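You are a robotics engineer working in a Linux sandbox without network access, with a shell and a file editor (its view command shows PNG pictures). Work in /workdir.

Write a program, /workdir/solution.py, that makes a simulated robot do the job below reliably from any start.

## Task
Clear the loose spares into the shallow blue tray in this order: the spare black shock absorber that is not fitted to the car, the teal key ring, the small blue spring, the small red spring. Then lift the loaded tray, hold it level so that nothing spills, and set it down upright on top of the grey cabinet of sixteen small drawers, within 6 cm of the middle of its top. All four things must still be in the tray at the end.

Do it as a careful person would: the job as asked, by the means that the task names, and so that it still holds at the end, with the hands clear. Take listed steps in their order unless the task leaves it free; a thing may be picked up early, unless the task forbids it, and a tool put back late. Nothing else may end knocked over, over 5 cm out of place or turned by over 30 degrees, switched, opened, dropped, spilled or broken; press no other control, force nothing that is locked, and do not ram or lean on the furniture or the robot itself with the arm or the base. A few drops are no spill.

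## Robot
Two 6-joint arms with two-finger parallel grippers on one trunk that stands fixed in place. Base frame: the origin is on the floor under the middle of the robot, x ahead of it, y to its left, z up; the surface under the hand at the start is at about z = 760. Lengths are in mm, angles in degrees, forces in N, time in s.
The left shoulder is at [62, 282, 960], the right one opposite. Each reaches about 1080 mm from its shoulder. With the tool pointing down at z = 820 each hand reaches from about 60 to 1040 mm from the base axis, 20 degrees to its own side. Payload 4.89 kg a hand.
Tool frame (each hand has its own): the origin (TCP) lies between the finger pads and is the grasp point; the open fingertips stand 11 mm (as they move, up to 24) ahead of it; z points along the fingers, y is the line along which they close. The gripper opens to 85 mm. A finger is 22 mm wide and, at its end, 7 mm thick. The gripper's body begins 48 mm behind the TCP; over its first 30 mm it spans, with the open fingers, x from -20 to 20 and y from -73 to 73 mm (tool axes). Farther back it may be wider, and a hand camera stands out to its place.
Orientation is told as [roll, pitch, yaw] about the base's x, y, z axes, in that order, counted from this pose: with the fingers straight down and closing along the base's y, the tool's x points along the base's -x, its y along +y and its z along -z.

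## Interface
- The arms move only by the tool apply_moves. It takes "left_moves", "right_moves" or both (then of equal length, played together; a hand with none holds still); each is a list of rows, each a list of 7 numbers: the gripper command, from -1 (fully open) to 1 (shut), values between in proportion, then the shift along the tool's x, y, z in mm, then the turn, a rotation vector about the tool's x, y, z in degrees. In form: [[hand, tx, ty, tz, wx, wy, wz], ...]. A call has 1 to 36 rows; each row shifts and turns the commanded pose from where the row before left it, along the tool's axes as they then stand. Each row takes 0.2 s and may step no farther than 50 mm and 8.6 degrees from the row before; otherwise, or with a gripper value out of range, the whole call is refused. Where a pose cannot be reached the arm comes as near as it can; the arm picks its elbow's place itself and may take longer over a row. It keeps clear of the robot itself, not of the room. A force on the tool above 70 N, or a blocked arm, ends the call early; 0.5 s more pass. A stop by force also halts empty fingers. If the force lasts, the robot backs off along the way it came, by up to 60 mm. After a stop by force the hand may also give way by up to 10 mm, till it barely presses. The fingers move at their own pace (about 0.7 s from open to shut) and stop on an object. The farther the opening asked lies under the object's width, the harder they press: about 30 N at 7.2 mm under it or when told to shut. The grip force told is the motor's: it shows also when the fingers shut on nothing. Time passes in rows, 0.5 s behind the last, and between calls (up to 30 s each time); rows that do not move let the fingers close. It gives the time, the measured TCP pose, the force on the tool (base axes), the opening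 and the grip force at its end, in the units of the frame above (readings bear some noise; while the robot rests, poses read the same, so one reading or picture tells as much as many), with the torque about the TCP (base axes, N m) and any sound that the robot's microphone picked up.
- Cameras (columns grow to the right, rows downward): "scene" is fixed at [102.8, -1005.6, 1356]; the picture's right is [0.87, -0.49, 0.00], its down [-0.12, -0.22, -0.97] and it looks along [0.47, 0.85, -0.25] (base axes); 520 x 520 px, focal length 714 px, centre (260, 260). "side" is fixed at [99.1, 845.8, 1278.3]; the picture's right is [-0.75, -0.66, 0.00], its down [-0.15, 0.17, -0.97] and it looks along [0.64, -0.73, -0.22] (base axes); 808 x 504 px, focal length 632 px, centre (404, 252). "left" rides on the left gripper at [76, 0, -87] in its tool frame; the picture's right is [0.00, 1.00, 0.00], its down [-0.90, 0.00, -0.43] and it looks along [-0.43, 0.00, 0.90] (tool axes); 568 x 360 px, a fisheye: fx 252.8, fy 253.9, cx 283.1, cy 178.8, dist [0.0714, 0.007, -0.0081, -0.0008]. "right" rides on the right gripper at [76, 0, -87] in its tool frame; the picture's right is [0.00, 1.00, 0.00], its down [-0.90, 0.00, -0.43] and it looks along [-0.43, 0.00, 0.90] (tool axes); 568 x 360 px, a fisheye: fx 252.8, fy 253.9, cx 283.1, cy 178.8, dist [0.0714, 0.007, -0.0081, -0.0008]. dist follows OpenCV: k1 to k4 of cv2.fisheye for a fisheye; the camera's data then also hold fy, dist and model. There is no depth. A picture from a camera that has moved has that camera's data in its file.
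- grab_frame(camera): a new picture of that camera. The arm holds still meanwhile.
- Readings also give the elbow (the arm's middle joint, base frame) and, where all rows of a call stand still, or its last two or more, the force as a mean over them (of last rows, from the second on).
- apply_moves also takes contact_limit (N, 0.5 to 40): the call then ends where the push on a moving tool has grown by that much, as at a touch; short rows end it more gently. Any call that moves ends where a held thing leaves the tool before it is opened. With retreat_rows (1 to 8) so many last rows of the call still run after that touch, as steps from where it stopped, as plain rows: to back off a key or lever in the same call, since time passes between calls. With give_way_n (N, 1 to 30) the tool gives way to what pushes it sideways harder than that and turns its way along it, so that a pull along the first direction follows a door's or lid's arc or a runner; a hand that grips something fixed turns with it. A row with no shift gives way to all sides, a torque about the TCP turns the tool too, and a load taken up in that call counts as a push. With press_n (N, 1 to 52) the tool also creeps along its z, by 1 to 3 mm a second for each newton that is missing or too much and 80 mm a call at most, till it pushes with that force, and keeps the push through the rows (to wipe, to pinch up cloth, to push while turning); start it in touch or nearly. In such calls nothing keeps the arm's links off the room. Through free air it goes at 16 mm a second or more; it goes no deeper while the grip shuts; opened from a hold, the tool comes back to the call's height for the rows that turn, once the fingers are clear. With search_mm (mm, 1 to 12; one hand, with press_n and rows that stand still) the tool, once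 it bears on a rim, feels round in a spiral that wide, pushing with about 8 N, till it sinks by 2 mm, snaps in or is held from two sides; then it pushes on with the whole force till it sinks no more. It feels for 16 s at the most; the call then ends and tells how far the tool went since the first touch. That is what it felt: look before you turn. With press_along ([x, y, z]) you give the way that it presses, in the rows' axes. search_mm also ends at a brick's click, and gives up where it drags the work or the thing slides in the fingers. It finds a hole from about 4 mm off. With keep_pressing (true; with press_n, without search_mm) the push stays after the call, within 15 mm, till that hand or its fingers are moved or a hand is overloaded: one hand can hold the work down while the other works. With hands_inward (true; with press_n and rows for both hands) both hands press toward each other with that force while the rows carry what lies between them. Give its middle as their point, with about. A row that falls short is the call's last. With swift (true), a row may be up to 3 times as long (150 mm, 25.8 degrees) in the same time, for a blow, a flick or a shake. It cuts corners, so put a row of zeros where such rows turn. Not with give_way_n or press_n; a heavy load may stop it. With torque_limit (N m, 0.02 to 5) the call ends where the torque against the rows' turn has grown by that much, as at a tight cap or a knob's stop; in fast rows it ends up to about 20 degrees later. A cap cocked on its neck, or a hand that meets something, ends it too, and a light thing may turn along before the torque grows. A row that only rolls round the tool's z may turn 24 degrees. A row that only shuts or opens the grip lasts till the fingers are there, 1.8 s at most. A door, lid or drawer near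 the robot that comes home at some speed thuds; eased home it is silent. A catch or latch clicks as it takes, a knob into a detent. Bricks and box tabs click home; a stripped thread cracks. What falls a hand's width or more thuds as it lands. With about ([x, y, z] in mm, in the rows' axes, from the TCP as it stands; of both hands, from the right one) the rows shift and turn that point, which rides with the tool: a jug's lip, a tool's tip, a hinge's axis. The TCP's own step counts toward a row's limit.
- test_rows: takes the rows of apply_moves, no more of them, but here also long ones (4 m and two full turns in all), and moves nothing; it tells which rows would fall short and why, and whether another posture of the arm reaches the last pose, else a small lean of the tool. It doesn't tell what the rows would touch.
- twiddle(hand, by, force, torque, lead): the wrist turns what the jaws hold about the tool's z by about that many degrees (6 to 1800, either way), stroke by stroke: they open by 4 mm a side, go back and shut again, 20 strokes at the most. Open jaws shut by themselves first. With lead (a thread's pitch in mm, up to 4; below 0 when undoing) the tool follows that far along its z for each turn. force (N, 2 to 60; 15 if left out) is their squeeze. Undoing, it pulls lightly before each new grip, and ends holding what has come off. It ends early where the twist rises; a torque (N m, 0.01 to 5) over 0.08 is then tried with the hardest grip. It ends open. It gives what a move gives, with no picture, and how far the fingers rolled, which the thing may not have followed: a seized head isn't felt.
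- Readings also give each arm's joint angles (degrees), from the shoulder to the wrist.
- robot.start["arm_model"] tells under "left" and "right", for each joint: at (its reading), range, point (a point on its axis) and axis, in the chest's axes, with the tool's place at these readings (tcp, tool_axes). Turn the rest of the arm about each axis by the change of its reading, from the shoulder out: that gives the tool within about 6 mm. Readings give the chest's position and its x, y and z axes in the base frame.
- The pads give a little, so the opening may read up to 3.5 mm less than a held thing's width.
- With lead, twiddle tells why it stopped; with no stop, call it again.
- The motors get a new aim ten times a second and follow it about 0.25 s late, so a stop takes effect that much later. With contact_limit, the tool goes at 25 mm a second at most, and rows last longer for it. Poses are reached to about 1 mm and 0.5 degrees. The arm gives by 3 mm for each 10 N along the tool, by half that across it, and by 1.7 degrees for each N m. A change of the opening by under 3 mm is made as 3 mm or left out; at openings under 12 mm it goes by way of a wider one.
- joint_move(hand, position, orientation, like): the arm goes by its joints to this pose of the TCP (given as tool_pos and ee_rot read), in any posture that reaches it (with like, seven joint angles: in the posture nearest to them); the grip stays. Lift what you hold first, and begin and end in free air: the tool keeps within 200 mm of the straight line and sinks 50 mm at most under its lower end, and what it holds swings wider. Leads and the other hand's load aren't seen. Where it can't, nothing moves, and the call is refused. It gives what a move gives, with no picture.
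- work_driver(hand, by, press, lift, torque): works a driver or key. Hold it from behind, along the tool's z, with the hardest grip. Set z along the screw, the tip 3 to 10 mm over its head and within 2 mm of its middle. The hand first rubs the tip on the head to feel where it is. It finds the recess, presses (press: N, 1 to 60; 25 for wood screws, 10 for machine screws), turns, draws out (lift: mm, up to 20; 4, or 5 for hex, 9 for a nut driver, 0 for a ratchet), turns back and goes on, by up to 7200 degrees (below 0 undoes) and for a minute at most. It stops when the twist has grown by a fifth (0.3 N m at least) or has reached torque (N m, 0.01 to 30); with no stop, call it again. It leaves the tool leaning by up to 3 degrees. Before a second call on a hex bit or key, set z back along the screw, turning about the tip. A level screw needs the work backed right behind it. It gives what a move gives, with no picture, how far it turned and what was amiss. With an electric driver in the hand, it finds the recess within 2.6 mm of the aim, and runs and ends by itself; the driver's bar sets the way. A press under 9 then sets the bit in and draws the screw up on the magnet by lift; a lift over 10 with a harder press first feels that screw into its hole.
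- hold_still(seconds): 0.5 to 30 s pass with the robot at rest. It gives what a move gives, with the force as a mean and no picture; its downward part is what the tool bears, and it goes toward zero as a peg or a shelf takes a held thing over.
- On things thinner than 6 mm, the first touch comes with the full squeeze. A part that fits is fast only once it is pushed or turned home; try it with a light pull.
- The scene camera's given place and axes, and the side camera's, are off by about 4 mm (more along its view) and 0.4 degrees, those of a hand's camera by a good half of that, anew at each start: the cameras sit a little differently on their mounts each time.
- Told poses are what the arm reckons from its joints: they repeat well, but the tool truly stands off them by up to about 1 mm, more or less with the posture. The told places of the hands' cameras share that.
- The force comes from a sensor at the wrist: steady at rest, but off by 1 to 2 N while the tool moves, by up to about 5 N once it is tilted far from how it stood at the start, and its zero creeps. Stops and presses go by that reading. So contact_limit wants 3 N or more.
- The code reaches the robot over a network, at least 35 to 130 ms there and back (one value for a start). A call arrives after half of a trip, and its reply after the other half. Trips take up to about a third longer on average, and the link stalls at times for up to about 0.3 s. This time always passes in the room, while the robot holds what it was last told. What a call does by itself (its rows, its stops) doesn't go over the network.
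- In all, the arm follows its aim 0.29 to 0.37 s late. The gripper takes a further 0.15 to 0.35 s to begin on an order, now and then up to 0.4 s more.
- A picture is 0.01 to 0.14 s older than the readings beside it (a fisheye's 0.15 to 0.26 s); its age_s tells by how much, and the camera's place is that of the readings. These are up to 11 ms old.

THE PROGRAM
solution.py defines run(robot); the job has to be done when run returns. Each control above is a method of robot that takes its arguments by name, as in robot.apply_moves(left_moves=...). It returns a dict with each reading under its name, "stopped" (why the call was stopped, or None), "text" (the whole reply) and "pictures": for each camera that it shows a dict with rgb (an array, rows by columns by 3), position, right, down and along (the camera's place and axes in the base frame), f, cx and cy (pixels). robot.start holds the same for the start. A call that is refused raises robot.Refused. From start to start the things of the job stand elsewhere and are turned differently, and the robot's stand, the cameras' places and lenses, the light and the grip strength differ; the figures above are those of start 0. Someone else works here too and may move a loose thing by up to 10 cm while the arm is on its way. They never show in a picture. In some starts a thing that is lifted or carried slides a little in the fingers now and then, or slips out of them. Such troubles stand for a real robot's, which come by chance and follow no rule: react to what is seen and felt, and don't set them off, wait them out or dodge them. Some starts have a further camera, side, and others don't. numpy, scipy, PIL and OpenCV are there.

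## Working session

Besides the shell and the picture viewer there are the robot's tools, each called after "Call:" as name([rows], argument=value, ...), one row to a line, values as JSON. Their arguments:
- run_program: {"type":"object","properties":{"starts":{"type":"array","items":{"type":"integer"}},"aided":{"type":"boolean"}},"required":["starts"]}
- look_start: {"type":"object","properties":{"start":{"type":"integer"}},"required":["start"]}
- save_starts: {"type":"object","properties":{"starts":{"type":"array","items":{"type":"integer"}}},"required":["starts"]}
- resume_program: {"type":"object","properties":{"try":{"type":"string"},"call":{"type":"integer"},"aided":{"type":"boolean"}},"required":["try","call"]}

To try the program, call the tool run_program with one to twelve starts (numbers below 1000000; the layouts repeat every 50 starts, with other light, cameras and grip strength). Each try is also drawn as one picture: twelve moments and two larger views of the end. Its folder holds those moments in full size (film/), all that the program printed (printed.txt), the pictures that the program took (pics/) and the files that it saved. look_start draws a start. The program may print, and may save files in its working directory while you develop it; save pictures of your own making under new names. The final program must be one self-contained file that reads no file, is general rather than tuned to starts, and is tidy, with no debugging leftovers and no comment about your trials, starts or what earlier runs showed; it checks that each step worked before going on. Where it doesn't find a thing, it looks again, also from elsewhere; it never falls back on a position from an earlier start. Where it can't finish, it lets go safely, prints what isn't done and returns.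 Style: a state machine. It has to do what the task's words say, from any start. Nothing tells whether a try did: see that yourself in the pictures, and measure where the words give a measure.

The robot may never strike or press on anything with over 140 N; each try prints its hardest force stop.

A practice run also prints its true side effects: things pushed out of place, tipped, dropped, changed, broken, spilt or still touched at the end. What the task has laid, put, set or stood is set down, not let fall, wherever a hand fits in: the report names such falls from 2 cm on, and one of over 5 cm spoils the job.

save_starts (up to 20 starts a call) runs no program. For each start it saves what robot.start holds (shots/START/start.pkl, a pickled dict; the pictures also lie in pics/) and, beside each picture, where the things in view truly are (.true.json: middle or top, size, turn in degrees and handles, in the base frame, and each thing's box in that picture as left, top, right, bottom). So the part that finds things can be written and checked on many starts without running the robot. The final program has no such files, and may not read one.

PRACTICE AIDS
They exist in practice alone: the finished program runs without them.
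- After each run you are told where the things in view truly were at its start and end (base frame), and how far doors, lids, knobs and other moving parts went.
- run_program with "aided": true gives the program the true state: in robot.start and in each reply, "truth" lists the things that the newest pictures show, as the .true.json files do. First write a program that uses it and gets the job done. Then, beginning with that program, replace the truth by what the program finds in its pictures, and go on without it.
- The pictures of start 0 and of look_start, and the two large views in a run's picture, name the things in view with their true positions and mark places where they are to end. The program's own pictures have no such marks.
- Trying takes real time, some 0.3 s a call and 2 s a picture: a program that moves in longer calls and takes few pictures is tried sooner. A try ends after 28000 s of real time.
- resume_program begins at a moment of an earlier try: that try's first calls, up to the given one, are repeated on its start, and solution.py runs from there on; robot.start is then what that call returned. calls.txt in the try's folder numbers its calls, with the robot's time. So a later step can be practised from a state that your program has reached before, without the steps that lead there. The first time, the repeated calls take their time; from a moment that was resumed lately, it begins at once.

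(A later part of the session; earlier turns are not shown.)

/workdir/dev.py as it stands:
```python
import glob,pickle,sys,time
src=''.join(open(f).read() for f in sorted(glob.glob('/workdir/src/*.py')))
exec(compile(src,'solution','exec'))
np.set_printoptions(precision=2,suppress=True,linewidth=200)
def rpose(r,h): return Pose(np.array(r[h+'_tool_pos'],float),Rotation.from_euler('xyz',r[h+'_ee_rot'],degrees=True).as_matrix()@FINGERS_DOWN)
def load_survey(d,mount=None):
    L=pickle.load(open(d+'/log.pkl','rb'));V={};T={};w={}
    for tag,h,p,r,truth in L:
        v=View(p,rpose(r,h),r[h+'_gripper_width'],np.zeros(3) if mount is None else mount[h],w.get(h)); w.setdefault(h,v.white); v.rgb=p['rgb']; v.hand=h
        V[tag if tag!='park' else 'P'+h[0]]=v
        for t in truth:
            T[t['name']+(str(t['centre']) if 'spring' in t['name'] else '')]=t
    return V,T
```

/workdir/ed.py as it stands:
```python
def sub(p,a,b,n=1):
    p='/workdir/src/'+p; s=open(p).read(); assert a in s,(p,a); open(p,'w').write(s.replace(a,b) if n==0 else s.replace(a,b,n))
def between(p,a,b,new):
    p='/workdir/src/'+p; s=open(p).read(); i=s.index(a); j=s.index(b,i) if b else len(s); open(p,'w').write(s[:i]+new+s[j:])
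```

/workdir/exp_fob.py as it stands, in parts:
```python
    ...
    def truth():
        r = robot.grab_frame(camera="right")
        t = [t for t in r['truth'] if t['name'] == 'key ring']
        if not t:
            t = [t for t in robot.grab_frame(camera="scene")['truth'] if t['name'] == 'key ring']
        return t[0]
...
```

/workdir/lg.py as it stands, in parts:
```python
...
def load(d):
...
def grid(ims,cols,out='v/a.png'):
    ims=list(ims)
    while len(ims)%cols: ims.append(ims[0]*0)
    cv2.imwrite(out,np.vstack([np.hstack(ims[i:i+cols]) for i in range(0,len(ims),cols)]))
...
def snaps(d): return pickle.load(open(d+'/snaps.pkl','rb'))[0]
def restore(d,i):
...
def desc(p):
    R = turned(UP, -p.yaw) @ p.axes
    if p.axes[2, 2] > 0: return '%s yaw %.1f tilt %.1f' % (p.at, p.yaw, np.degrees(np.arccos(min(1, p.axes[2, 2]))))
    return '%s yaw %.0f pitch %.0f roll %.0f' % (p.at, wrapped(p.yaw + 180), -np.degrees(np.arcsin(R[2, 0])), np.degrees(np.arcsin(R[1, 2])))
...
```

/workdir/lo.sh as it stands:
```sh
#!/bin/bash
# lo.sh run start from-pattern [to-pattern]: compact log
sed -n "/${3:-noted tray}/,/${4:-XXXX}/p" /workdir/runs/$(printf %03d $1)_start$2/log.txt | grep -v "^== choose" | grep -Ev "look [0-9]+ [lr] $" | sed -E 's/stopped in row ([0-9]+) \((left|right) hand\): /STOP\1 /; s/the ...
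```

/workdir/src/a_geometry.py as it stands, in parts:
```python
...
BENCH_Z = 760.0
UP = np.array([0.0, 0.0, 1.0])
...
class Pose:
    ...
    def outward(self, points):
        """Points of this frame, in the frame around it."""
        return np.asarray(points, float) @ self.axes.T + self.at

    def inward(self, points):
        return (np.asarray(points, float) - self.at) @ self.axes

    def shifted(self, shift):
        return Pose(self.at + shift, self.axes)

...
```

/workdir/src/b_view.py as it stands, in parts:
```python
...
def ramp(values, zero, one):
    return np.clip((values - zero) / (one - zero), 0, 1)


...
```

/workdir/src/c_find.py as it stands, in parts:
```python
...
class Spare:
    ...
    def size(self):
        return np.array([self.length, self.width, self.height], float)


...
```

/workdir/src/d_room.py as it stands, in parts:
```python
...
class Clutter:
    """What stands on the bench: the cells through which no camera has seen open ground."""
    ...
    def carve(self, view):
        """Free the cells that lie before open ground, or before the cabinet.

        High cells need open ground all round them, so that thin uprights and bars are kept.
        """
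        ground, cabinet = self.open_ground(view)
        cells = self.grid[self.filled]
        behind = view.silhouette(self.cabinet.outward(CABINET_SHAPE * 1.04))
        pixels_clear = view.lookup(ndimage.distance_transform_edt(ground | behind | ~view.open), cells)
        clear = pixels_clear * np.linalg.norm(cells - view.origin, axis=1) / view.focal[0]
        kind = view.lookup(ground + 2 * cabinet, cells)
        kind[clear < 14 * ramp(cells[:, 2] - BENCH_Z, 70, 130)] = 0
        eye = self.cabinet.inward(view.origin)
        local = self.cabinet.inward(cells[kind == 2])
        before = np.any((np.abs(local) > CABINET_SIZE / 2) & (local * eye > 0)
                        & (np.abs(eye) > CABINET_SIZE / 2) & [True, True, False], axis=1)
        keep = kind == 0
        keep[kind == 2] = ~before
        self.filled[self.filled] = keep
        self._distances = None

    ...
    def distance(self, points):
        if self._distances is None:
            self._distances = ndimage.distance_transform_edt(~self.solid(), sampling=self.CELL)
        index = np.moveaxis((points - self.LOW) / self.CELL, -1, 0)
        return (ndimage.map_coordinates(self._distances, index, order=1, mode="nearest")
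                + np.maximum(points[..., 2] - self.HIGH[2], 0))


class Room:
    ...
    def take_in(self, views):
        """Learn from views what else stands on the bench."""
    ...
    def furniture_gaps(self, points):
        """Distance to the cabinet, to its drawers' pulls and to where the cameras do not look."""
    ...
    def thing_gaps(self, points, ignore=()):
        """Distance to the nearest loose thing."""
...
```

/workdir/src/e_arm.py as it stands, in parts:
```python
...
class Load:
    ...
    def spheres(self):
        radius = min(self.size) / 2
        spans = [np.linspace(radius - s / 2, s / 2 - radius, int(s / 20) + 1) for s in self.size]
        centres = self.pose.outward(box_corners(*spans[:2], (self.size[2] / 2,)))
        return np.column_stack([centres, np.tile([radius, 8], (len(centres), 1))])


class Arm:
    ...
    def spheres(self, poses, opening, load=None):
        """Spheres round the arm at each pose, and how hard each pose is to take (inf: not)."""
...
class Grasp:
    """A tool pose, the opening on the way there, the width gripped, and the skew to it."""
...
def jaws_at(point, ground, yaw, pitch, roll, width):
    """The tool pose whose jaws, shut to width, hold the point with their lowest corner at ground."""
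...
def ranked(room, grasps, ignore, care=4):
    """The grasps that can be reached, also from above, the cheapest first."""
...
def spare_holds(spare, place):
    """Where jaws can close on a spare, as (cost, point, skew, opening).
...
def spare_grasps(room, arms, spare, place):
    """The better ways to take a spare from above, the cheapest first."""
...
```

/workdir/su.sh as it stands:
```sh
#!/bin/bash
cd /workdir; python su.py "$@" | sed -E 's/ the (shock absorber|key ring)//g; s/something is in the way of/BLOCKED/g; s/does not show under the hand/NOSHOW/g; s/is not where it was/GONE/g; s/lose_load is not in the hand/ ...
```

View /workdir/v/a.png

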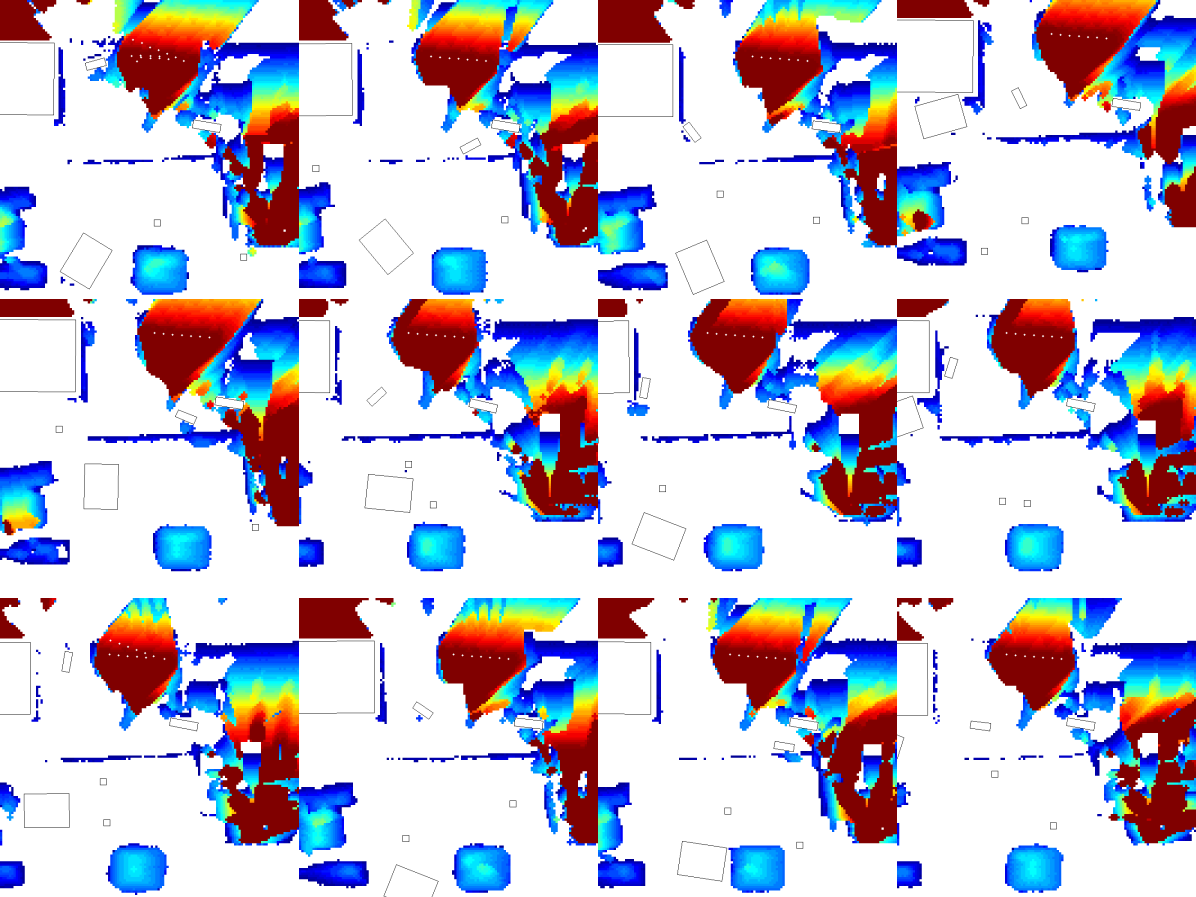

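```bash
cd /workdir; python - <<'E'
from ed import *
sub('d_room.py',"14 * ramp(cells[:, 2] - BENCH_Z, 70, 130)","PAR[0] * ramp(cells[:, 2] - BENCH_Z, PAR[1], PAR[2])")
E
cat > t33.py <<'E'
from t31 import *
import dev
def rebuild2(d,upto,V,S):
    job=restore(d,upto); r=job.room; r.clutter=Clutter(r.cabinet); done=0; seen={}
    for k in range(upto+1):
        if S[k]['filled'] is None or S[k]['n']<=done: continue
        vs=[v for v in V[done:S[k]['n']] if v.e['state'] in('find_cabinet','scan_bench','locate','look_round')]; done=S[k]['n']
        if vs:
            j=restore(d,k).room; j.clutter=r.clutter; j.first_seen=seen; j.take_in(vs)
    return job
if __name__=='__main__':
  PARS=eval(sys.argv[1])
  for d in eval(sys.argv[2]):
    d='runs/'+d; V=load(d); S=snaps(d); picks=[k for k,s in enumerate(S) if s['tag']=='pick']
    fp={}
    for k in picks: fp.setdefault(S[k]['spare'],k)
    for par in PARS:
        dev.PAR=par; out=''
        for name in ('shock absorber','key ring'):
            job=rebuild2(d,fp[name],V,S); r=job.room; c=r.cabinet.at
            g=spare_grasps(r,job.arms,job.spare,r.spares[job.spare])[0]
            out+=' | %.1f %s'%(g.cost,desc(g.pose).split(']')[1])
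        bar=np.array([[c[0]+49,c[1]+y,z] for y in range(-495,-370,10) for z in (920,945)],float)
        print(d[5:],par,'bar %.0f'%r.clutter.distance(bar).max(),out,flush=True)
E
(python t33.py "[(0,70,130),(14,70,130),(8,100,150),(11,110,150)]" "['019_start53','019_start54','019_start58','019_start63']" > v/o1.txt &  python t33.py "[(0,70,130),(14,70,130),(8,100,150),(11,110,150)]" "['019_start66','017_start50','017_start60','017_start26']" > v/o2.txt; wait); cat v/o1.txt v/o2.txt; grep -n "STOP\|stopped" runs/017_start60/log.txt | cut -c1-200 | head -20
```

```text
019_start53 (0, 70, 130) bar 25  | 0.1  yaw -99 pitch -0 roll 0 | 75.1  yaw -110 pitch -24 roll -4
019_start53 (14, 70, 130) bar 5  | 0.3  yaw -91 pitch -0 roll 0 | 78.3  yaw -110 pitch -24 roll -4
019_start53 (8, 100, 150) bar 9  | 0.1  yaw -99 pitch -0 roll 0 | 78.0  yaw -110 pitch -24 roll -4
019_start53 (11, 110, 150) bar 9  | 0.1  yaw -99 pitch -0 roll 0 | 78.0  yaw -110 pitch -24 roll -4
019_start54 (0, 70, 130) bar 10  | 0.1  yaw -98 pitch -0 roll 0 | 0.0  yaw -61 pitch -0 roll 0
019_start54 (14, 70, 130) bar 0  | 0.2  yaw -98 pitch 6 roll 0 | 0.0  yaw -61 pitch -0 roll 0
019_start54 (8, 100, 150) bar 0  | 0.1  yaw -98 pitch -0 roll 0 | 0.0  yaw -61 pitch -0 roll 0
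019_start54 (11, 110, 150) bar 0  | 0.1  yaw -98 pitch -0 roll 0 | 0.0  yaw -61 pitch -0 roll 0
019_start58 (0, 70, 130) bar 14  | 0.2  yaw -98 pitch -0 roll 0 | 1.1  yaw 26 pitch 18 roll 0
019_start58 (14, 70, 130) bar 0  | 1.4  yaw -98 pitch 12 roll 0 | 1.1  yaw 26 pitch 18 roll 0
019_start58 (8, 100, 150) bar 0  | 0.5  yaw -98 pitch -0 roll 0 | 1.1  yaw 26 pitch 18 roll 0
019_start58 (11, 110, 150) bar 0  | 0.2  yaw -98 pitch -0 roll 0 | 1.1  yaw 26 pitch 18 roll 0
019_start63 (0, 70, 130) bar 11  | 0.1  yaw -99 pitch -0 roll 0 | 0.1  yaw 26 pitch 6 roll -0
019_start63 (14, 70, 130) bar 0  | 0.3  yaw -99 pitch 6 roll 0 | 0.1  yaw 26 pitch 6 roll -0
019_start63 (8, 100, 150) bar 2  | 0.1  yaw -99 pitch -0 roll 0 | 0.1  yaw 26 pitch 6 roll -0
019_start63 (11, 110, 150) bar 2  | 0.1  yaw -99 pitch -0 roll 0 | 0.1  yaw 26 pitch 6 roll -0
019_start66 (0, 70, 130) bar 28  | 0.4  yaw -98 pitch 12 roll 0 | 0.0  yaw 68 pitch -0 roll 0
019_start66 (14, 70, 130) bar 5  | 0.8  yaw -98 pitch 18 roll 0 | 0.0  yaw 68 pitch -0 roll 0
019_start66 (8, 100, 150) bar 5  | 0.4  yaw -98 pitch 12 roll 0 | 0.0  yaw 68 pitch -0 roll 0
019_start66 (11, 110, 150) bar 9  | 0.4  yaw -98 pitch 12 roll 0 | 0.0  yaw 68 pitch -0 roll 0
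017_start50 (0, 70, 130) bar 28  | 0.1  yaw -98 pitch -0 roll 0 | 12.7  yaw 23 pitch 36 roll -4
017_start50 (14, 70, 130) bar 0  | 0.2  yaw -98 pitch -6 roll 0 | 12.7  yaw 23 pitch 36 roll -4
017_start50 (8, 100, 150) bar 0  | 0.1  yaw -98 pitch -0 roll 0 | 12.7  yaw 23 pitch 36 roll -4
017_start50 (11, 110, 150) bar 0  | 0.1  yaw -98 pitch -0 roll 0 | 12.7  yaw 23 pitch 36 roll -4
017_start60 (0, 70, 130) bar 28  | 0.1  yaw -97 pitch -0 roll 0 | 4.8  yaw 9 pitch 30 roll -4
017_start60 (14, 70, 130) bar 0  | 0.1  yaw -97 pitch -0 roll 0 | 5.1  yaw 9 pitch 36 roll -4
017_start60 (8, 100, 150) bar 0  | 0.1  yaw -97 pitch -0 roll 0 | 4.8  yaw 9 pitch 30 roll -4
017_start60 (11, 110, 150) bar 5  | 0.1  yaw -97 pitch -0 roll 0 | 4.8  yaw 9 pitch 30 roll -4
017_start26 (0, 70, 130) bar 12  | 0.1  yaw -97 pitch -0 roll 0 | 0.0  yaw 56 pitch -0 roll 0
017_start26 (14, 70, 130) bar 0  | 0.4  yaw -97 pitch 12 roll 0 | 0.0  yaw 56 pitch -0 roll 0
017_start26 (8, 100, 150) bar 5  | 0.2  yaw -97 pitch 6 roll -0 | 0.0  yaw 56 pitch -0 roll 0
017_start26 (11, 110, 150) bar 0  | 0.2  yaw -97 pitch 6 roll -0 | 0.0  yaw 56 pitch -0 roll 0
59:   #41 apply r n35 t86 [835.1 -228.0 796.9] [-0.1 0.0 -97.2] w 33.3 0.0 F [0.1 0.4 1.5] stopped in row 31 (right hand): the force on the tool changed by as much as was asked; the commanded pose now
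73:   #49 apply r n22 t108 [639.9 99.9 790.1] [0.0 0.1 40.4] w 16.0 43.2 F [0.4 -0.1 1.4] stopped in row 22 (right hand): the force on the tool changed by as much as was asked; the commanded pose now 
98:   #62 apply r n30 t134 [964.0 31.4 806.4] [0.3 -36.1 14.4] w 0.0 32.7 F [-0.6 -0.5 1.4] stopped in row 24 (right hand): the force on the tool changed by as much as was asked; the commanded pose no
115:   #73 apply r n35 t160 [912.3 11.1 799.3] [0.1 -17.8 -12.0] w 32.0 0.1 F [0.0 -0.9 1.2] stopped in row 24 (right hand): the force on the tool changed by as much as was asked; the commanded pose n
129:   #81 apply r n21 t178 [648.6 59.1 791.7] [0.3 -18.3 0.2] w 17.7 42.5 F [0.1 -0.6 1.1] stopped in row 19 (right hand): the force on the tool changed by as much as was asked; the commanded pose no
170:   #103 apply l n21 t221 [647.5 81.2 796.6] [0.0 0.3 -49.4] w 15.0 42.8 F [-0.3 0.3 2.2] stopped in row 21 (left hand): the force on the tool changed by as much as was asked; the commanded pose no
211:   #125 apply r n21 t262 [618.8 113.7 804.8] [-0.2 0.1 40.7] w 15.3 43.3 F [-0.5 -0.5 0.8] stopped in row 21 (right hand): the force on the tool changed by as much as was asked; the commanded pose
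256:   #146 apply l n25 t305 [935.6 315.8 1079.9] [0.0 -21.7 -0.2] w 74.8 42.7 F [-1.8 0.0 1.7] stopped in row 20 (left hand): the force on the tool changed by as much as was asked; the commanded pose
```

```bash
cd /workdir; python - <<'E'
from ed import *
sub('d_room.py',"PAR[0] * ramp(cells[:, 2] - BENCH_Z, PAR[1], PAR[2])","9 * ramp(cells[:, 2] - BENCH_Z, 100, 150)")
E
./su.sh 19 53 | fold -w 200; grep -n "!!" runs/019_start53/log.txt | cut -c1-220; W=150 ./lo.sh 19 53 "== locate key ring" "== put key" | head -70
```

```text
019_start53  | SCAN | shock a-5 > a0 !! travel the right arm stopped: it fell short !! travel the right arm stopped: it fell short !! travel the right arm stopped: it fell short | key c4.4 M p24 a-6 !
! draw_out the fingertips did not come down on | key c1.8 M p24 a2 | key p6 a1 > p6 a-2 | blue a-0 > a0 | red p6 a1 > p6 a-3 | TAKE p22 a-0 > DROP z1107 !! lose_load the tray is not in the hand | SHIF
T p-11 r4 a0 > HELD[-1, 0, 0] t12 a14 | SHIFT p9 r-3 a-1 > HELD[0, 0, 0] t9 a13 | SHIFT p9 r2 a0 > HELD[-2, 0, 1] t9 a12 | SCAN | red !! best_of there is no room for a grasp | red !! best_of there is 
no room for a grasp | red !! best_of there is no room for a grasp | red !! best_of there is no room for a grasp | red !! best_of there is no room for a grasp | red !! best_of there is no room for a gr
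asp | red !! best_of there is no room for a grasp | red !! best_of there is no room for a grasp | red !! best_of there is no room for a grasp | red !! best_of there is no room for a grasp | red !! bes
t_of there is no room for a grasp | red !! best_of there is no room for a grasp | red !! best_of there is no room for a grasp | red !! best_of there is no room for a grasp | red !! best_of there is no
 room for a grasp | red !! best_of there is no room for a grasp | GIVE
90:  !! travel the right arm stopped: it fell short
95:  !! travel the right arm stopped: it fell short
100:  !! travel the right arm stopped: it fell short
121:  !! draw_out the fingertips did not come down on the key ring
297:  !! lose_load the tray is not in the hand
461:  !! best_of there is no room for a grasp
471:  !! best_of there is no room for a grasp
481:  !! best_of there is no room for a grasp
491:  !! best_of there is no room for a grasp
501:  !! best_of there is no room for a grasp
511:  !! best_of there is no room for a grasp
521:  !! best_of there is no room for a grasp
531:  !! best_of there is no room for a grasp
541:  !! best_of there is no room for a grasp
551:  !! best_of there is no room for a grasp
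561:  !! best_of there is no room for a grasp
571:  !! best_of there is no room for a grasp
581:  !! best_of there is no room for a grasp
591:  !! best_of there is no room for a grasp
601:  !! best_of there is no room for a grasp
611:  !! best_of there is no room for a grasp
== locate key ring cpu 14
 #56 r n19 t117 [962.4 -98.2 910.5] [-2.2 -32.6 31.1] w 85.2 0.2 F [-4.5 -0.8 14.4] 
 !! travel the right arm stopped: it fell short
== recover key ring cpu 15
== locate key ring cpu 15
 #57 r n3 t119 [962.3 -98.1 909.6] [-2.5 -32.5 31.0] w 85.6 0.7 F [-6.7 -0.8 28.6] 
 !! travel the right arm stopped: it fell short
== recover key ring cpu 15
== locate key ring cpu 15
 #58 r n3 t120 [961.0 -96.7 879.2] [4.4 -30.9 28.1] w 85.2 0.5 F [-1.1 -0.1 1.0] 
 !! travel the right arm stopped: it fell short
== recover key ring cpu 15
== locate key ring cpu 15
 #59 r n3 t122 [962.0 -97.9 899.0] [0.2 -32.1 30.1] w 85.2 0.1 F [-2.2 -0.3 -1.9] 
 #61 r n11 t125 [906.7 -2.7 899.2] [-0.1 -32.0 29.9] w 85.2 0.1 F [-1.4 -0.7 0.8] 
 noted key ring [971.6 -26.0 770.6] yaw 104.8 tilt 0.0 [44.0 17.0 7.0] |true-est [-8.6 3.0 2.9] yaw 117 tilt 0
== look_round key ring cpu 16
 #63 r n13 t129 [941.6 -47.3 883.1] [-15.0 -15.7 90.4] w 85.2 0.1 F [-0.8 -0.1 0.0] 
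 #65 r n27 t135 [917.4 -68.2 875.4] [15.0 0.3 -60.3] w 85.2 0.0 F [-0.7 0.1 0.2] 
 noted key ring [969.5 -26.9 772.5] yaw 104.9 tilt 0.0 [44.0 17.0 7.0] |true-est [-6.5 3.9 1.0] yaw 117 tilt 0
== pick key ring cpu 16
 grasp cost 4.4 skew 0 open 0 makeshift
 #67 r n1 t138 [917.6 -68.3 875.4] [15.0 0.3 -60.2] w 0.0 26.2 F [-0.6 -0.1 0.4] 
 #68 r n14 t142 [961.2 -19.4 855.7] [0.1 -24.1 -0.2] w 0.0 26.1 F [-1.1 -0.4 0.1] 
 #69 r n30 t148 [960.9 -19.5 799.2] [0.1 -24.2 -0.3] w 0.0 26.3 F [-1.0 -0.5 2.2] 
 lower goal [961.1 -19.2 805.6] yaw 0 pitch 24 roll -0 above -6.4
 !! draw_out the fingertips did not come down on the key ring
== recover key ring cpu 17
 #70 r n1 t150 [961.0 -19.3 799.4] [0.1 -24.2 0.2] w 19.9 0.1 F [-2.3 0.1 3.3] 
 #71 r n7 t152 [961.6 -19.5 848.5] [0.1 -24.2 0.2] w 19.9 0.1 F [-0.6 -0.6 0.4] 
 #72 r n1 t153 [961.6 -19.4 848.5] [0.1 -24.2 0.2] w 85.2 0.1 F [-0.8 -0.5 0.5] 
== locate key ring cpu 17
 #73 r n14 t157 [973.7 -61.2 911.2] [-14.7 -23.7 59.6] w 85.2 0.1 F [-1.5 -0.2 0.7] 
 #74 look 27 r key ring [909.0 5.0 777.0] 115
 #75 r n5 t159 [887.8 2.7 885.5] [-15.4 -24.0 60.3] w 85.2 0.1 F [-0.9 -0.5 0.4] 
 noted key ring [917.1 2.0 770.1] yaw 102.7 tilt 0.0 [44.0 17.0 7.0] |true-est [-8.1 3.0 3.4] yaw 115 tilt 0
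== locate key ring cpu 18
 #77 r n19 t164 [869.0 -114.4 872.6] [15.2 -7.9 -30.2] w 85.2 0.0 F [-0.3 -0.1 0.2] 
 #79 r n5 t166 [918.8 -19.1 901.3] [15.0 -7.8 -29.7] w 85.2 0.0 F [-0.5 -0.6 0.6] 
 noted key ring [917.1 0.2 770.6] yaw 103.2 tilt 0.0 [44.0 17.0 7.0] |true-est [-8.1 4.8 2.9] yaw 115 tilt 0
== pick key ring cpu 18
 grasp cost 1.8 skew 0 open 0 makeshift
 #81 r n1 t169 [918.9 -19.0 901.2] [15.0 -7.8 -29.7] w 0.0 28.0 F [-0.6 -0.4 0.5] 
 #82 r n13 t172 [911.6 -3.7 853.9] [-0.3 -24.0 29.8] w 0.0 28.1 F [-0.6 -0.6 0.2] 
 #83 r n30 t177 [912.3 -2.8 806.1] [0.2 -23.9 30.1] w 0.0 27.8 F [-0.9 -0.7 1.7] STOP23 touch
 lower goal [911.6 -3.0 803.8] yaw 30 pitch 24 roll 0 above 2.3
 #84 r n17 t182 [851.6 -23.5 805.9] [0.1 -24.0 30.1] w 0.0 24.7 F [1.0 0.1 4.0] 
 #85 r n7 t184 [851.7 -24.3 854.6] [0.2 -23.9 30.1] w 0.0 27.8 F [-0.7 -0.5 -0.2] 
 #86 r n1 t186 [851.7 -24.3 854.7] [0.2 -23.9 30.1] w 85.2 0.0 F [-0.6 -0.6 -0.1] 
 noted key ring [856.5 -20.5 770.4] yaw 103.1 tilt 0.1 [44.0 17.0 7.0] |true-est [52.5 25.5 3.1] yaw 115 tilt 0
== locate key ring cpu 19
 #87 r n14 t189 [839.0 -109.1 879.8] [15.1 -0.1 -29.8] w 85.2 0.1 F [-0.1 0.0 0.3] 
 #88 look 31 r key ring [848.0 -16.0 777.0] 115
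 #89 r n5 t191 [893.4 -17.8 909.8] [14.9 0.0 -30.2] w 85.2 0.0 F [-0.1 -0.2 -0.1] 
 noted key ring [855.6 -21.0 770.8] yaw 103.9 tilt 0.0 [44.0 17.0 7.0] |true-est [-7.6 5.0 2.7] yaw 115 tilt 0
== pick key ring cpu 20
 grasp cost 0.3 skew 0 open 32 
 #91 r n1 t193 [893.4 -18.0 908.7] [14.9 0.0 -30.2] w 31.6 0.0 F [-0.1 -0.1 0.0] 
 #92 r n23 t198 [857.4 -26.6 847.1] [0.1 -5.8 104.0] w 31.6 0.1 F [0.0 0.0 -0.1] 
 #94 r n35 t204 [856.3 -24.2 797.2] [-0.3 -6.1 104.0] w 31.6 0.0 F [0.1 0.4 0.9] STOP23 touch
 lower goal [855.5 -25.4 796.6] yaw 104 pitch 6 roll -0 above 0.6
 #95 r n1 t205 [855.8 -26.4 798.4] [-0.3 -6.1 104.0] w 31.6 0.0 F [0.4 0.3 -0.4] 
 #96 r n1 t206 [855.8 -26.4 798.6] [-0.3 -6.1 104.0] w 18.0 35.0 F [0.3 0.7 0.0] 
 #97 r n9 t209 [855.3 -27.0 848.8] [-0.3 -6.1 104.0] w 18.0 34.6 F [0.2 0.2 -0.8] 
== put key ring cpu 20
```

```bash
cd /workdir; ls runs/019_start72 runs/017_start64; cat runs/019_start72/printed.txt; tail -3 runs/019_start72/calls.txt; ./su.sh 19 | cut -c1-900 | fold -w 220
```

```text
runs/017_start64:
calls.txt
film
film.png
log.pkl
log.txt
pics
printed.txt
snaps.pkl
solution.py

runs/019_start72:
calls.txt
film
film.png
log.pkl
log.txt
pics
printed.txt
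snaps.pkl
solution.py
Setback: the tray is not in the hand.
Setback: the tray is not in the hand.
Done: the loaded tray stands 8 mm from the middle of the cabinet's top.
216 444.1 s grab_frame
217 448.3 s apply_moves
218 449.7 s apply_moves
019_start53  | SCAN | shock a-5 > a0 !! travel the right arm stopped: it fell short !! travel the right arm stopped: it fell short !! travel the right arm stopped: it fell short | key c4.4 M p24 a-6 !! draw_out the finge
rtips did not come down on | key c1.8 M p24 a2 | key p6 a1 > p6 a-2 | blue a-0 > a0 | red p6 a1 > p6 a-3 | TAKE p22 a-0 > DROP z1107 !! lose_load the tray is not in the hand | SHIFT p-11 r4 a0 > HELD[-1, 0, 0] t12 a14 | 
SHIFT p9 r-3 a-1 > HELD[0, 0, 0] t9 a13 | SHIFT p9 r2 a0 > HELD[-2, 0, 1] t9 a12 | SCAN | red !! best_of there is no room for a grasp | red !! best_of there is no room for a grasp | red !! best_of there is no room for a 
grasp | red !! best_of there is no room for a grasp | red !! best_of there is no room for a grasp | red !! best_of there is no room for a grasp | red !! best_of there is no room for a grasp | red !! best_of there is no r
oom for a grasp | re
019_start54  | SCAN | shock a-4 > a1 | key a4 > a1 | blue a-0 > a-2 | red a-0 > a0 | TAKE p22 a-1 > DROP z973 !! lose_load the tray is not in the hand !! look_at_tray the tray GONE | SCAN | SCAN | SCAN !! look_at_tray th
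e tray GONE | SCAN | SCAN | SCAN !! look_at_tray the tray GONE | SCAN | SCAN | SCAN !! look_at_tray the tray GONE | SCAN | SCAN !! look_at_tray the tray GONE | SCAN | SCAN !! look_at_tray the tray GONE | SCAN | SCAN !! l
ook_at_tray the tray GONE | SCAN | SCAN !! look_at_tray the tray GONE | SCAN | SHIFT !! look_at_tray the tray GONE | SCAN | SCAN | SCAN | SHIFT r-16 a-0 > HELD[-2, 4, 1] t17 a-1 | TAKE p22 a-0 > DROP z931 !! lose_load th
e tray is not in the hand | SHIFT r-19 a-0 > HELD[-1, -1, 1] t18 a1 | TAKE p16 a0 > p16 a0 | FINISH
019_start56  | SCAN | shock a-4 > a1 | key a-0 > a-0 | blue a0 > a-2 | red a1 > a-0 | TAKE p22 a0 > DROP z897 !! lose_load the tray is not in the hand | TAKE p22 a10 !! take_up BLOCKED the tray | TAKE p16 a0 > DROP z993 
!! lose_load the tray is not in the hand | SHIFT p2 r2 a1 > HELD[0, 0, 1] t18 p20 a1 | TAKE p22 a-1 > p22 a0 | FINISH
019_start58  | SCAN | shock a-7 > a1 | key s-10 p18 a-5 > HELD[-1, -12, 2] t18 HELD[13, -4, -1] t0 p18 a1 HELD[12, -4, 1] t4 | blue a-0 > a0 | red a-0 > a-3 | TAKE p22 a-0 > DROP z1071 !! lose_load the tray is not in the
 hand | SHIFT p5 r1 a-0 > HELD[0, -1, 0] t15 p20 a1 | SCAN | blue !! best_of there is no room for a grasp | blue !! best_of there is no room for a grasp | blue !! best_of there is no room for a grasp | blue !! best_of th
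ere is no room for a grasp | blue !! best_of there is no room for a grasp | blue !! best_of there is no room for a grasp | blue !! best_of there is no room for a grasp | blue !! best_of there is no room for a grasp | blu
e !! best_of there is no room for a grasp | blue !! best_of there is no room for a grasp | blue !! best_of there is no room for a grasp | blue !! best_of there is no room for a grasp | blue !! best_of there is no room fo
r a grasp | blue !! 
019_start61  | SCAN | shock a-4 > a0 | key a-2 > a-0 | blue !! pick the blue spring NOSHOW | blue a-0 > a-0 | red a-1 > a-1 | TAKE p22 a0 > DROP z938 !! lose_load the tray is not in the hand | TAKE p22 a-1 > DROP z949 !!
 lose_load the tray is not in the hand | SHIFT r-10 a-0 > HELD[0, 0, 1] t9 a-0 | TAKE p16 a0 > p16 a-0 | FINISH
019_start63  | SCAN | SHIFT p20 a-0 > p20 a4 | shock a-6 > a-0 | key p6 a1 > p6 a-0 | blue a0 > HELD[0, 1, 0] t8 a-3 | red a-1 > a-1 | TAKE p28 a-0 > DROP z854 !! lose_load the tray is not in the hand | TAKE p28 a-0 > DR
OP z887 !! lose_load the tray is not in the hand | SCAN | red a-3 > a-1 | TAKE p28 a0 > p28 a-0 | FINISH
019_start66  | SCAN | shock p-12 a-8 > HELD[0, -1, 0] t11 p-12 a-2 | key a-1 > a-2 | blue p6 a-0 > p6 a0 | red p6 a0 > p5 a24 !! put the red spring met something above the tray's floor > p5 a-2 | TAKE p28 a0 > DROP z932 
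!! lose_load the tray is not in the hand | SHIFT a11 !! take_up BLOCKED the tray | SHIFT p20 a10 !! take_up BLOCKED the tray | SHIFT p-20 a6 !! take_up BLOCKED the tray | SHIFT c1.8 p-20 a17 !! take_up BLOCKED the tray |
 TAKE c2.9 p28 a10 !! take_up BLOCKED the tray | TAKE c3.3 p28 a17 !! take_up BLOCKED the tray | TAKE c3.1 p-22 a7 !! take_up BLOCKED the tray | TAKE c3.0 p28 a10 !! take_up BLOCKED the tray | TAKE c3.3 p28 a16 !! take_u
p BLOCKED the tray | TAKE c3.1 p-22 a0 > DROP z887 !! lose_load the tray is not in the hand | TAKE c2.6 p27 r-20 a-1 > HELD[-1, -1, 1] t18 p28 a0 | FINISH
019_start72  | SCAN | shock p-6 a-6 > p-6 a1 | key p12 a1 > HELD[7, -4, -1] t12 p12 a-3 | blue a0 > a-0 | red a-0 > a-1 | TAKE p28 a-0 > DROP z1095 !! lose_load the tray is not in the hand | SHIFT a-0 > a-0 | TAKE p28 a-
1 > DROP z1056 !! lose_load the tray is not in the hand | SHIFT p7 r5 a0 > HELD[1, -1, -1] t14 p20 a1 | TAKE p28 a0 > p28 a-0 | FINISH
```

```bash
cd /workdir; cat > t34.py <<'E'
from t13 import *
for d in ('runs/019_start53','runs/019_start58'):
    S=snaps(d); k=[i for i,s in enumerate(S) if s['tag']=='pick'][-1]; job=restore(d,k); r=job.room; p=r.spares[job.spare]
    print(d,desc(p.pose),p.size,'in cab',r.cabinet.inward(p.middle)+[80,0,0],'cab',desc(r.cabinet))
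    V=load(d); print([ (t['centre'],t.get('yaw'),t.get('tilt')) for t in V[S[k]['n']-1].truth.get('shock spring',[])])
    out=[]
    for hold in spare_holds(job.spare,p):
        cost,point,skew,opening=hold; G=[]
        for flip,pitch,roll in product((0,180),range(-60,61,6),(0,-8,8)):
            pose=jaws_at(point,p.pose.at[2]+2,p.pose.yaw+skew+flip,pitch,roll,job.spare.width)
            G+=[Grasp(a,pose,opening,job.spare.width,0,skew) for a in job.arms]
        out+=ranked(r,G,(job.spare,),care=10)
    for g in sorted(out,key=lambda g:g.cost)[:6]: print('  %.1f'%g.cost,g.arm.name,desc(g.pose),g.skew,g.opening)
E
python t34.py; python - <<'E'
import pickle
st=pickle.load(open('/workdir/runs/019_start53/snaps.pkl','rb'))[1]
print(st['arm_model']['left']['range'])
E
```

```text
runs/019_start53 [832.51 223.9  760.  ] yaw 126.0 tilt 0.0 [24. 14. 14.] in cab [-25.42 -39.18   7.  ] cab [938.14 262.52 760.  ] yaw -0.3 tilt 0.0
[([698.0, -25.0, 771.0], 126.0, 90), ([830.0, 224.0, 767.0], -142.0, 90), ([888.0, 328.0, 857.0], -90.0, 0), ([928.0, 302.0, 857.0], -90.0, 0), ([888.0, 328.0, 784.0], -90.0, 0)]
  113.6 left [815.55 231.2  784.41] yaw 146 pitch -60 roll 8 20 29
  116.3 left [815.55 231.2  784.41] yaw -34 pitch 60 roll -8 20 29
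runs/019_start58 [836.23 204.65 760.  ] yaw 66.0 tilt 0.0 [24. 14. 14.] in cab [-16.74 -11.58   7.  ] cab [932.97 216.21 760.  ] yaw -0.0 tilt 0.0
[([836.0, 204.0, 767.0], -22.0, 90), ([821.0, 67.0, 767.0], -165.0, 90), ([888.0, 278.0, 857.0], -90.0, 0), ([928.0, 252.0, 857.0], -90.0, 0), ([888.0, 278.0, 784.0], -90.0, 0)]
[[-170.0, 170.0], [-95.0, 112.0], [0.0, 0.0], [2.0, 164.0], [-66.0, 273.0], [-170.0, 170.0], [-175.0, 175.0]]
```

```bash
cd /workdir; cat > t34.py <<'E'
from t13 import *
for d in ('runs/019_start53','runs/019_start58'):
    S=snaps(d); k=[i for i,s in enumerate(S) if s['tag']=='pick'][-1]; job=restore(d,k); r=job.room; p=r.spares[job.spare]
    out=[]
    for skew in range(-90,90,15):
        G=[]
        for flip,pitch,roll in product((0,180),range(-60,61,6),(0,)):
            pose=jaws_at(p.middle,p.pose.at[2]+2,p.pose.yaw+skew+flip,pitch,roll,job.spare.width)
            G+=[Grasp(a,pose,36,job.spare.width,0,skew) for a in job.arms]
        out+=ranked(r,G,(job.spare,),care=10)
    print(d)
    for g in sorted(out,key=lambda g:g.cost)[:8]:
        print('  %.1f'%g.cost,g.arm.name,desc(g.pose),g.skew,g.opening, end=' ')
        for lift in (0,50):
            (c,ra,m),st=g.arm.spheres([g.pose.shifted(lift*UP)],36); f=(r.furniture_gaps(c)-ra)[0]; t=(r.thing_gaps(c,(job.spare,))-ra)[0]; b=np.where(m>10,c[0,:,2]-760-ra,99)
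            print('| strain %.1f furn %d:%.0f thing %d:%.0f bench %d:%.0f'%(st[0],f.argmin(),f.min(),t.argmin(),t.min(),b.argmin(),b.min()),end=' ')
        print()
E
python t34.py
```

```text
runs/019_start53
  23.9 right [820.15 222.6  786.26] yaw 6 pitch 48 roll -0 60 36 | strain 0.0 furn 21:8 thing 34:-9 bench 2:6 | strain 0.0 furn 21:1 thing 2:19 bench 2:56 
  24.6 right [820.15 222.6  786.26] yaw -174 pitch -48 roll -0 60 36 | strain 1.5 furn 10:8 thing 34:-9 bench 1:34 | strain 1.5 furn 10:1 thing 35:25 bench 1:84 
  54.6 left [820.24 225.84 786.26] yaw -9 pitch 48 roll 0 45 36 | strain 0.0 furn 11:7 thing 35:-26 bench 2:6 | strain 0.0 furn 8:-0 thing 34:-10 bench 2:56 
  59.6 left [818.08 226.19 785.03] yaw -9 pitch 54 roll 0 45 36 | strain 0.0 furn 8:7 thing 36:-28 bench 2:-9 | strain 0.0 furn 8:1 thing 34:-16 bench 2:41 
  63.7 right [820.24 225.84 786.26] yaw 171 pitch -48 roll 0 45 36 | strain 1.3 furn 27:7 thing 35:-31 bench 1:34 | strain 1.0 furn 23:-0 thing 34:7 bench 1:84 
  64.8 right [817.98 222.37 785.03] yaw -174 pitch -54 roll -0 60 36 | strain 1.7 furn 10:8 thing 34:-31 bench 1:22 | strain 1.7 furn 10:2 thing 34:3 bench 1:72 
  65.0 right [820.24 225.84 786.26] yaw -9 pitch 48 roll 0 45 36 | strain 0.8 furn 11:7 thing 35:-31 bench 2:6 | strain 0.6 furn 8:-0 thing 34:7 bench 2:56 
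  65.7 right [817.98 222.37 785.03] yaw 6 pitch 54 roll -0 60 36 | strain 0.0 furn 21:8 thing 34:-31 bench 2:-9 | strain 0.0 furn 21:2 thing 34:3 bench 2:41 
runs/019_start58
```

```bash
cd /workdir; cat > t34.py <<'E'
from t13 import *
for d in ('runs/019_start53','runs/019_start58'):
    S=snaps(d); k=[i for i,s in enumerate(S) if s['tag']=='pick'][-1]; job=restore(d,k); r=job.room; p=r.spares[job.spare]
    G=[]
    for yaw,pitch in product(range(0,360,15),range(-54,55,6)):
        point=p.pose.outward([0,0,p.size[2]])
        G+=[Grasp(a,jaws_at(point,point[2],yaw,pitch,0,0),0,0,0) for a in job.arms]
    out=ranked(r,G,(job.spare,),care=10)
    print(d)
    for g in sorted(out,key=lambda g:g.cost)[:8]:
        print('  %.1f'%g.cost,g.arm.name,desc(g.pose),g.skew,g.opening, end=' ')
        for lift in (0,50):
            (c,ra,m),st=g.arm.spheres([g.pose.shifted(lift*UP)],0); f=(r.furniture_gaps(c)-ra)[0]; t=(r.thing_gaps(c,(job.spare,))-ra)[0]; b=np.where(m>10,c[0,:,2]-760-ra,99)
            print('| strain %.1f furn %d:%.0f thing %d:%.0f bench %d:%.0f'%(st[0],f.argmin(),f.min(),t.argmin(),t.min(),b.argmin(),b.min()),end=' ')
        print()
E
python t34.py
```

```text
runs/019_start53
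  3.0 right [817.16 215.03 798.04] yaw 30 pitch 48 roll -0 0.0 0 | strain 0.0 furn 21:6 thing 2:7 bench 2:18 | strain 0.0 furn 21:6 thing 2:43 bench 2:68 
  4.2 right [815.38 219.31 798.04] yaw -165 pitch -48 roll 0 0.0 0 | strain 2.4 furn 10:7 thing 34:15 bench 1:46 | strain 2.4 furn 10:7 thing 34:49 bench 1:96 
  4.5 right [818.58 220.17 798.98] yaw 15 pitch 42 roll -0 0.0 0 | strain 0.0 furn 21:4 thing 2:10 bench 2:32 | strain 0.0 furn 21:4 thing 2:37 bench 2:82 
  4.7 right [817.5  208.89 796.84] yaw -135 pitch -54 roll -0 0.0 0 | strain 3.0 furn 10:8 thing 38:31 bench 1:34 | strain 3.0 furn 10:8 thing 1:77 bench 1:84 
  5.7 right [820.02 216.69 798.98] yaw 30 pitch 42 roll -0 0.0 0 | strain 0.0 furn 21:4 thing 2:20 bench 2:32 | strain 0.0 furn 21:4 thing 2:54 bench 2:82 
  6.9 right [815.38 219.31 798.04] yaw 15 pitch 48 roll -0 0.0 0 | strain 0.0 furn 21:7 thing 2:3 bench 2:18 | strain 0.0 furn 21:7 thing 2:25 bench 2:68 
  7.1 right [819.97 211.36 798.04] yaw 45 pitch 48 roll 0 0.0 0 | strain 0.0 furn 21:6 thing 2:25 bench 2:18 | strain 0.0 furn 21:6 thing 2:56 bench 2:68 
  7.2 right [817.5  208.89 796.84] yaw 45 pitch 54 roll 0 0.0 0 | strain 0.0 furn 21:8 thing 2:16 bench 2:3 | strain 0.0 furn 21:8 thing 2:46 bench 2:53 
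runs/019_start58
  19.2 left [815.   204.65 796.84] yaw 0 pitch 54 roll -0 0.0 0 | strain 0.0 furn 21:2 thing 34:-0 bench 2:3 | strain 0.0 furn 21:2 thing 40:7 bench 2:53 
  30.3 right [817.85 194.04 796.84] yaw 30 pitch 54 roll -0 0.0 0 | strain 0.0 furn 21:-0 thing 2:2 bench 2:3 | strain 0.0 furn 21:-0 thing 2:33 bench 2:53 
  33.9 right [815.73 210.15 796.84] yaw 165 pitch -54 roll -0 0.0 0 | strain 0.9 furn 23:1 thing 37:-14 bench 1:34 | strain 0.7 furn 23:1 thing 34:34 bench 1:84 
  34.5 right [815.73 210.15 796.84] yaw -15 pitch 54 roll 0 0.0 0 | strain 0.6 furn 8:1 thing 37:-14 bench 2:3 | strain 0.5 furn 8:1 thing 34:34 bench 2:53 
  45.6 right [815.73 199.16 796.84] yaw 15 pitch 54 roll -0 0.0 0 | strain 0.0 furn 21:1 thing 34:-21 bench 2:3 | strain 0.0 furn 21:1 thing 34:14 bench 2:53 
  46.5 right [815.73 199.16 796.84] yaw -165 pitch -54 roll 0 0.0 0 | strain 2.7 furn 10:1 thing 34:-21 bench 1:34 | strain 2.7 furn 10:1 thing 34:14 bench 1:84 
  51.4 left [817.85 194.04 796.84] yaw -150 pitch -54 roll 0 0.0 0 | strain 0.7 furn 10:-0 thing 37:-24 bench 1:34 | strain 0.7 furn 10:-0 thing 34:17 bench 1:84 
  51.9 left [817.85 194.04 796.84] yaw 30 pitch 54 roll -0 0.0 0 | strain 0.0 furn 21:-0 thing 37:-24 bench 2:3 | strain 0.0 furn 21:-0 thing 34:17 bench 2:53 
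```

```bash
cd /workdir; W=140 ./lo.sh 19 54 "INJECTED" | grep -v "^ #[0-9]* [lr] n" | head -50; echo; W=140 ./lo.sh 19 66 "INJECTED" | grep -v "^ #[0-9]* [lr] n" | head -40
```

```text
 !! lose_load the tray is not in the hand
 noted tray [670.4 132.8 760.0] yaw 13.6 tilt 0.0 |true-est [-105.4 -145.8 22.0] yaw -140 tilt 0
== recover  cpu 19
== inspect  cpu 19
 #141 look 50 l shock abs [611.0 77.0 782.0] -69 tilt 130 | parts tra [624.0 85.0 783.0] -159 tilt 16 | key ring [590.0 76.0 771.0] 99 tilt 
 !! look_at_tray the tray is not where it was
== recover  cpu 20
== scan_bench  cpu 20
== scan_bench  cpu 21
== scan_bench  cpu 22
 noted tray [625.9 84.8 773.0] yaw 20.6 tilt 16.1 |true-est [-1.9 0.2 0.0] yaw -159 tilt 16
== inspect  cpu 24
 !! look_at_tray the tray is not where it was
== recover  cpu 24
== scan_bench  cpu 24
== scan_bench  cpu 25
== scan_bench  cpu 27
 noted tray [626.1 84.6 773.1] yaw 20.5 tilt 15.2 |true-est [-2.1 0.4 -0.1] yaw -159 tilt 16
== inspect  cpu 28
 !! look_at_tray the tray is not where it was
== recover  cpu 29
== scan_bench  cpu 29
== scan_bench  cpu 30
== scan_bench  cpu 32
 noted tray [626.1 84.7 773.0] yaw 20.6 tilt 15.7 |true-est [-2.1 0.3 0.0] yaw -159 tilt 16
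== inspect  cpu 33
 !! look_at_tray the tray is not where it was
== recover  cpu 34
== scan_bench  cpu 34
== scan_bench  cpu 35
 noted tray [631.1 81.9 778.3] yaw 82.8 tilt 34.7 |true-est [-7.1 3.1 -5.3] yaw -159 tilt 16
== inspect  cpu 36
 !! look_at_tray the tray is not where it was
== recover  cpu 37
== scan_bench  cpu 37
== scan_bench  cpu 38
 noted tray [630.5 82.1 777.4] yaw 82.3 tilt 33.6 |true-est [-6.5 2.9 -4.4] yaw -159 tilt 16
== inspect  cpu 39
 !! look_at_tray the tray is not where it was
== recover  cpu 40
== scan_bench  cpu 40
== scan_bench  cpu 41
 noted tray [631.7 80.6 779.8] yaw 83.6 tilt 34.6 |true-est [-7.7 4.4 -6.8] yaw -159 tilt 16
== inspect  cpu 43
 !! look_at_tray the tray is not where it was
== recover  cpu 44
== scan_bench  cpu 44
== scan_bench  cpu 45
 noted tray [631.7 80.8 779.9] yaw 84.0 tilt 34.6 |true-est [-7.7 4.2 -6.9] yaw -159 tilt 16
== inspect  cpu 46

 !! lose_load the tray is not in the hand
 noted tray [738.2 58.5 760.0] yaw -4.9 tilt 0.0 |true-est [-47.2 -100.5 21.0] yaw 179 tilt 0
== recover  cpu 24
== inspect  cpu 24
 #154 look 55 l shock abs [738.0 -3.0 772.0] -132 tilt 34 | parts tra [719.0 5.0 770.0] 174 | key ring [693.0 1.0 767.0] -94 | shock spr [70
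 noted tray [720.1 4.3 760.0] yaw -5.8 tilt 0.0 |true-est [-1.1 0.7 0.0] yaw 174 tilt 0
 noted in tray shock absorber [19.0 -6.5 4.0] yaw 48.0 tilt 0.0 |
 noted in tray key ring [-28.0 0.5 4.0] yaw -100.0 tilt 0.0 |
 noted in tray blue spring [-12.0 -23.5 4.0] yaw 0.0 tilt 0.0 |
 noted in tray red spring [38.0 -19.5 4.0] yaw 0.0 tilt 0.0 |
== shift_tray  cpu 25
 noted tray [720.0 5.1 760.0] yaw -5.8 tilt 0.0 |true-est [-1.0 -0.1 0.0] yaw 174 tilt 0
 grasp cost 0.9 skew 0 open 85 
 noted tray [719.9 4.8 760.0] yaw -5.8 tilt 0.0 |true-est [-0.9 0.2 0.0] yaw 174 tilt 0
 lower goal [743.8 2.4 777.2] yaw -6 pitch -0 roll 0 above 10.7
 !! take_up something is in the way of the tray
== recover  cpu 39
== shift_tray  cpu 40
 noted tray [719.9 5.2 760.0] yaw -5.7 tilt 0.0 |true-est [-0.9 -0.2 0.0] yaw 174 tilt 0
 grasp cost 1.2 skew 0 open 85 
 noted tray [720.1 5.0 760.0] yaw -6.0 tilt 0.0 |true-est [-1.1 0.0 0.0] yaw 174 tilt 0
 lower goal [744.9 2.3 780.1] yaw -6 pitch 20 roll -0 above 9.7
 !! take_up something is in the way of the tray
== recover  cpu 55
== shift_tray  cpu 55
 noted tray [719.8 5.5 760.0] yaw -5.8 tilt 0.0 |true-est [-0.8 -0.5 0.0] yaw 174 tilt 0
 grasp cost 1.2 skew 0 open 85 
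 noted tray [720.0 3.9 760.0] yaw -5.9 tilt 0.0 |true-est [-1.0 1.1 0.0] yaw 174 tilt 0
 lower goal [742.9 1.5 780.1] yaw -6 pitch -20 roll -0 above 6.3
 !! take_up something is in the way of the tray
== recover  cpu 70
== shift_tray  cpu 71
 noted tray [720.3 4.9 760.0] yaw -5.7 tilt 0.0 |true-est [-1.3 0.1 0.0] yaw 174 tilt 0
 grasp cost 1.8 skew 0 open 17 
 noted tray [719.5 5.3 760.0] yaw -5.9 tilt 0.0 |true-est [-0.5 -0.3 0.0] yaw 174 tilt 0
 lower goal [726.7 40.8 792.2] yaw -6 pitch -20 roll 0 above 17.2
 !! take_up something is in the way of the tray
== recover  cpu 85
== take_tray  cpu 85
 noted tray [720.2 4.8 760.0] yaw -5.9 tilt 0.0 |true-est [-1.2 0.2 0.0] yaw 174 tilt 0
```

```bash
cd /workdir; cat > t35.py <<'E'
from t13 import *
ims=[]
for d,idx in (('runs/019_start54',(50,51,52)),('runs/019_start66',(55,57,59))):
    V=load(d)
    for i in idx:
        v=V[i]; ims.append(np.ascontiguousarray(v.rgb[:,:,::-1]))
grid([cv2.resize(i,None,fx=0.8,fy=0.8,interpolation=cv2.INTER_AREA) for i in ims],3)
E
python t35.py
```

```text
(no output)
```

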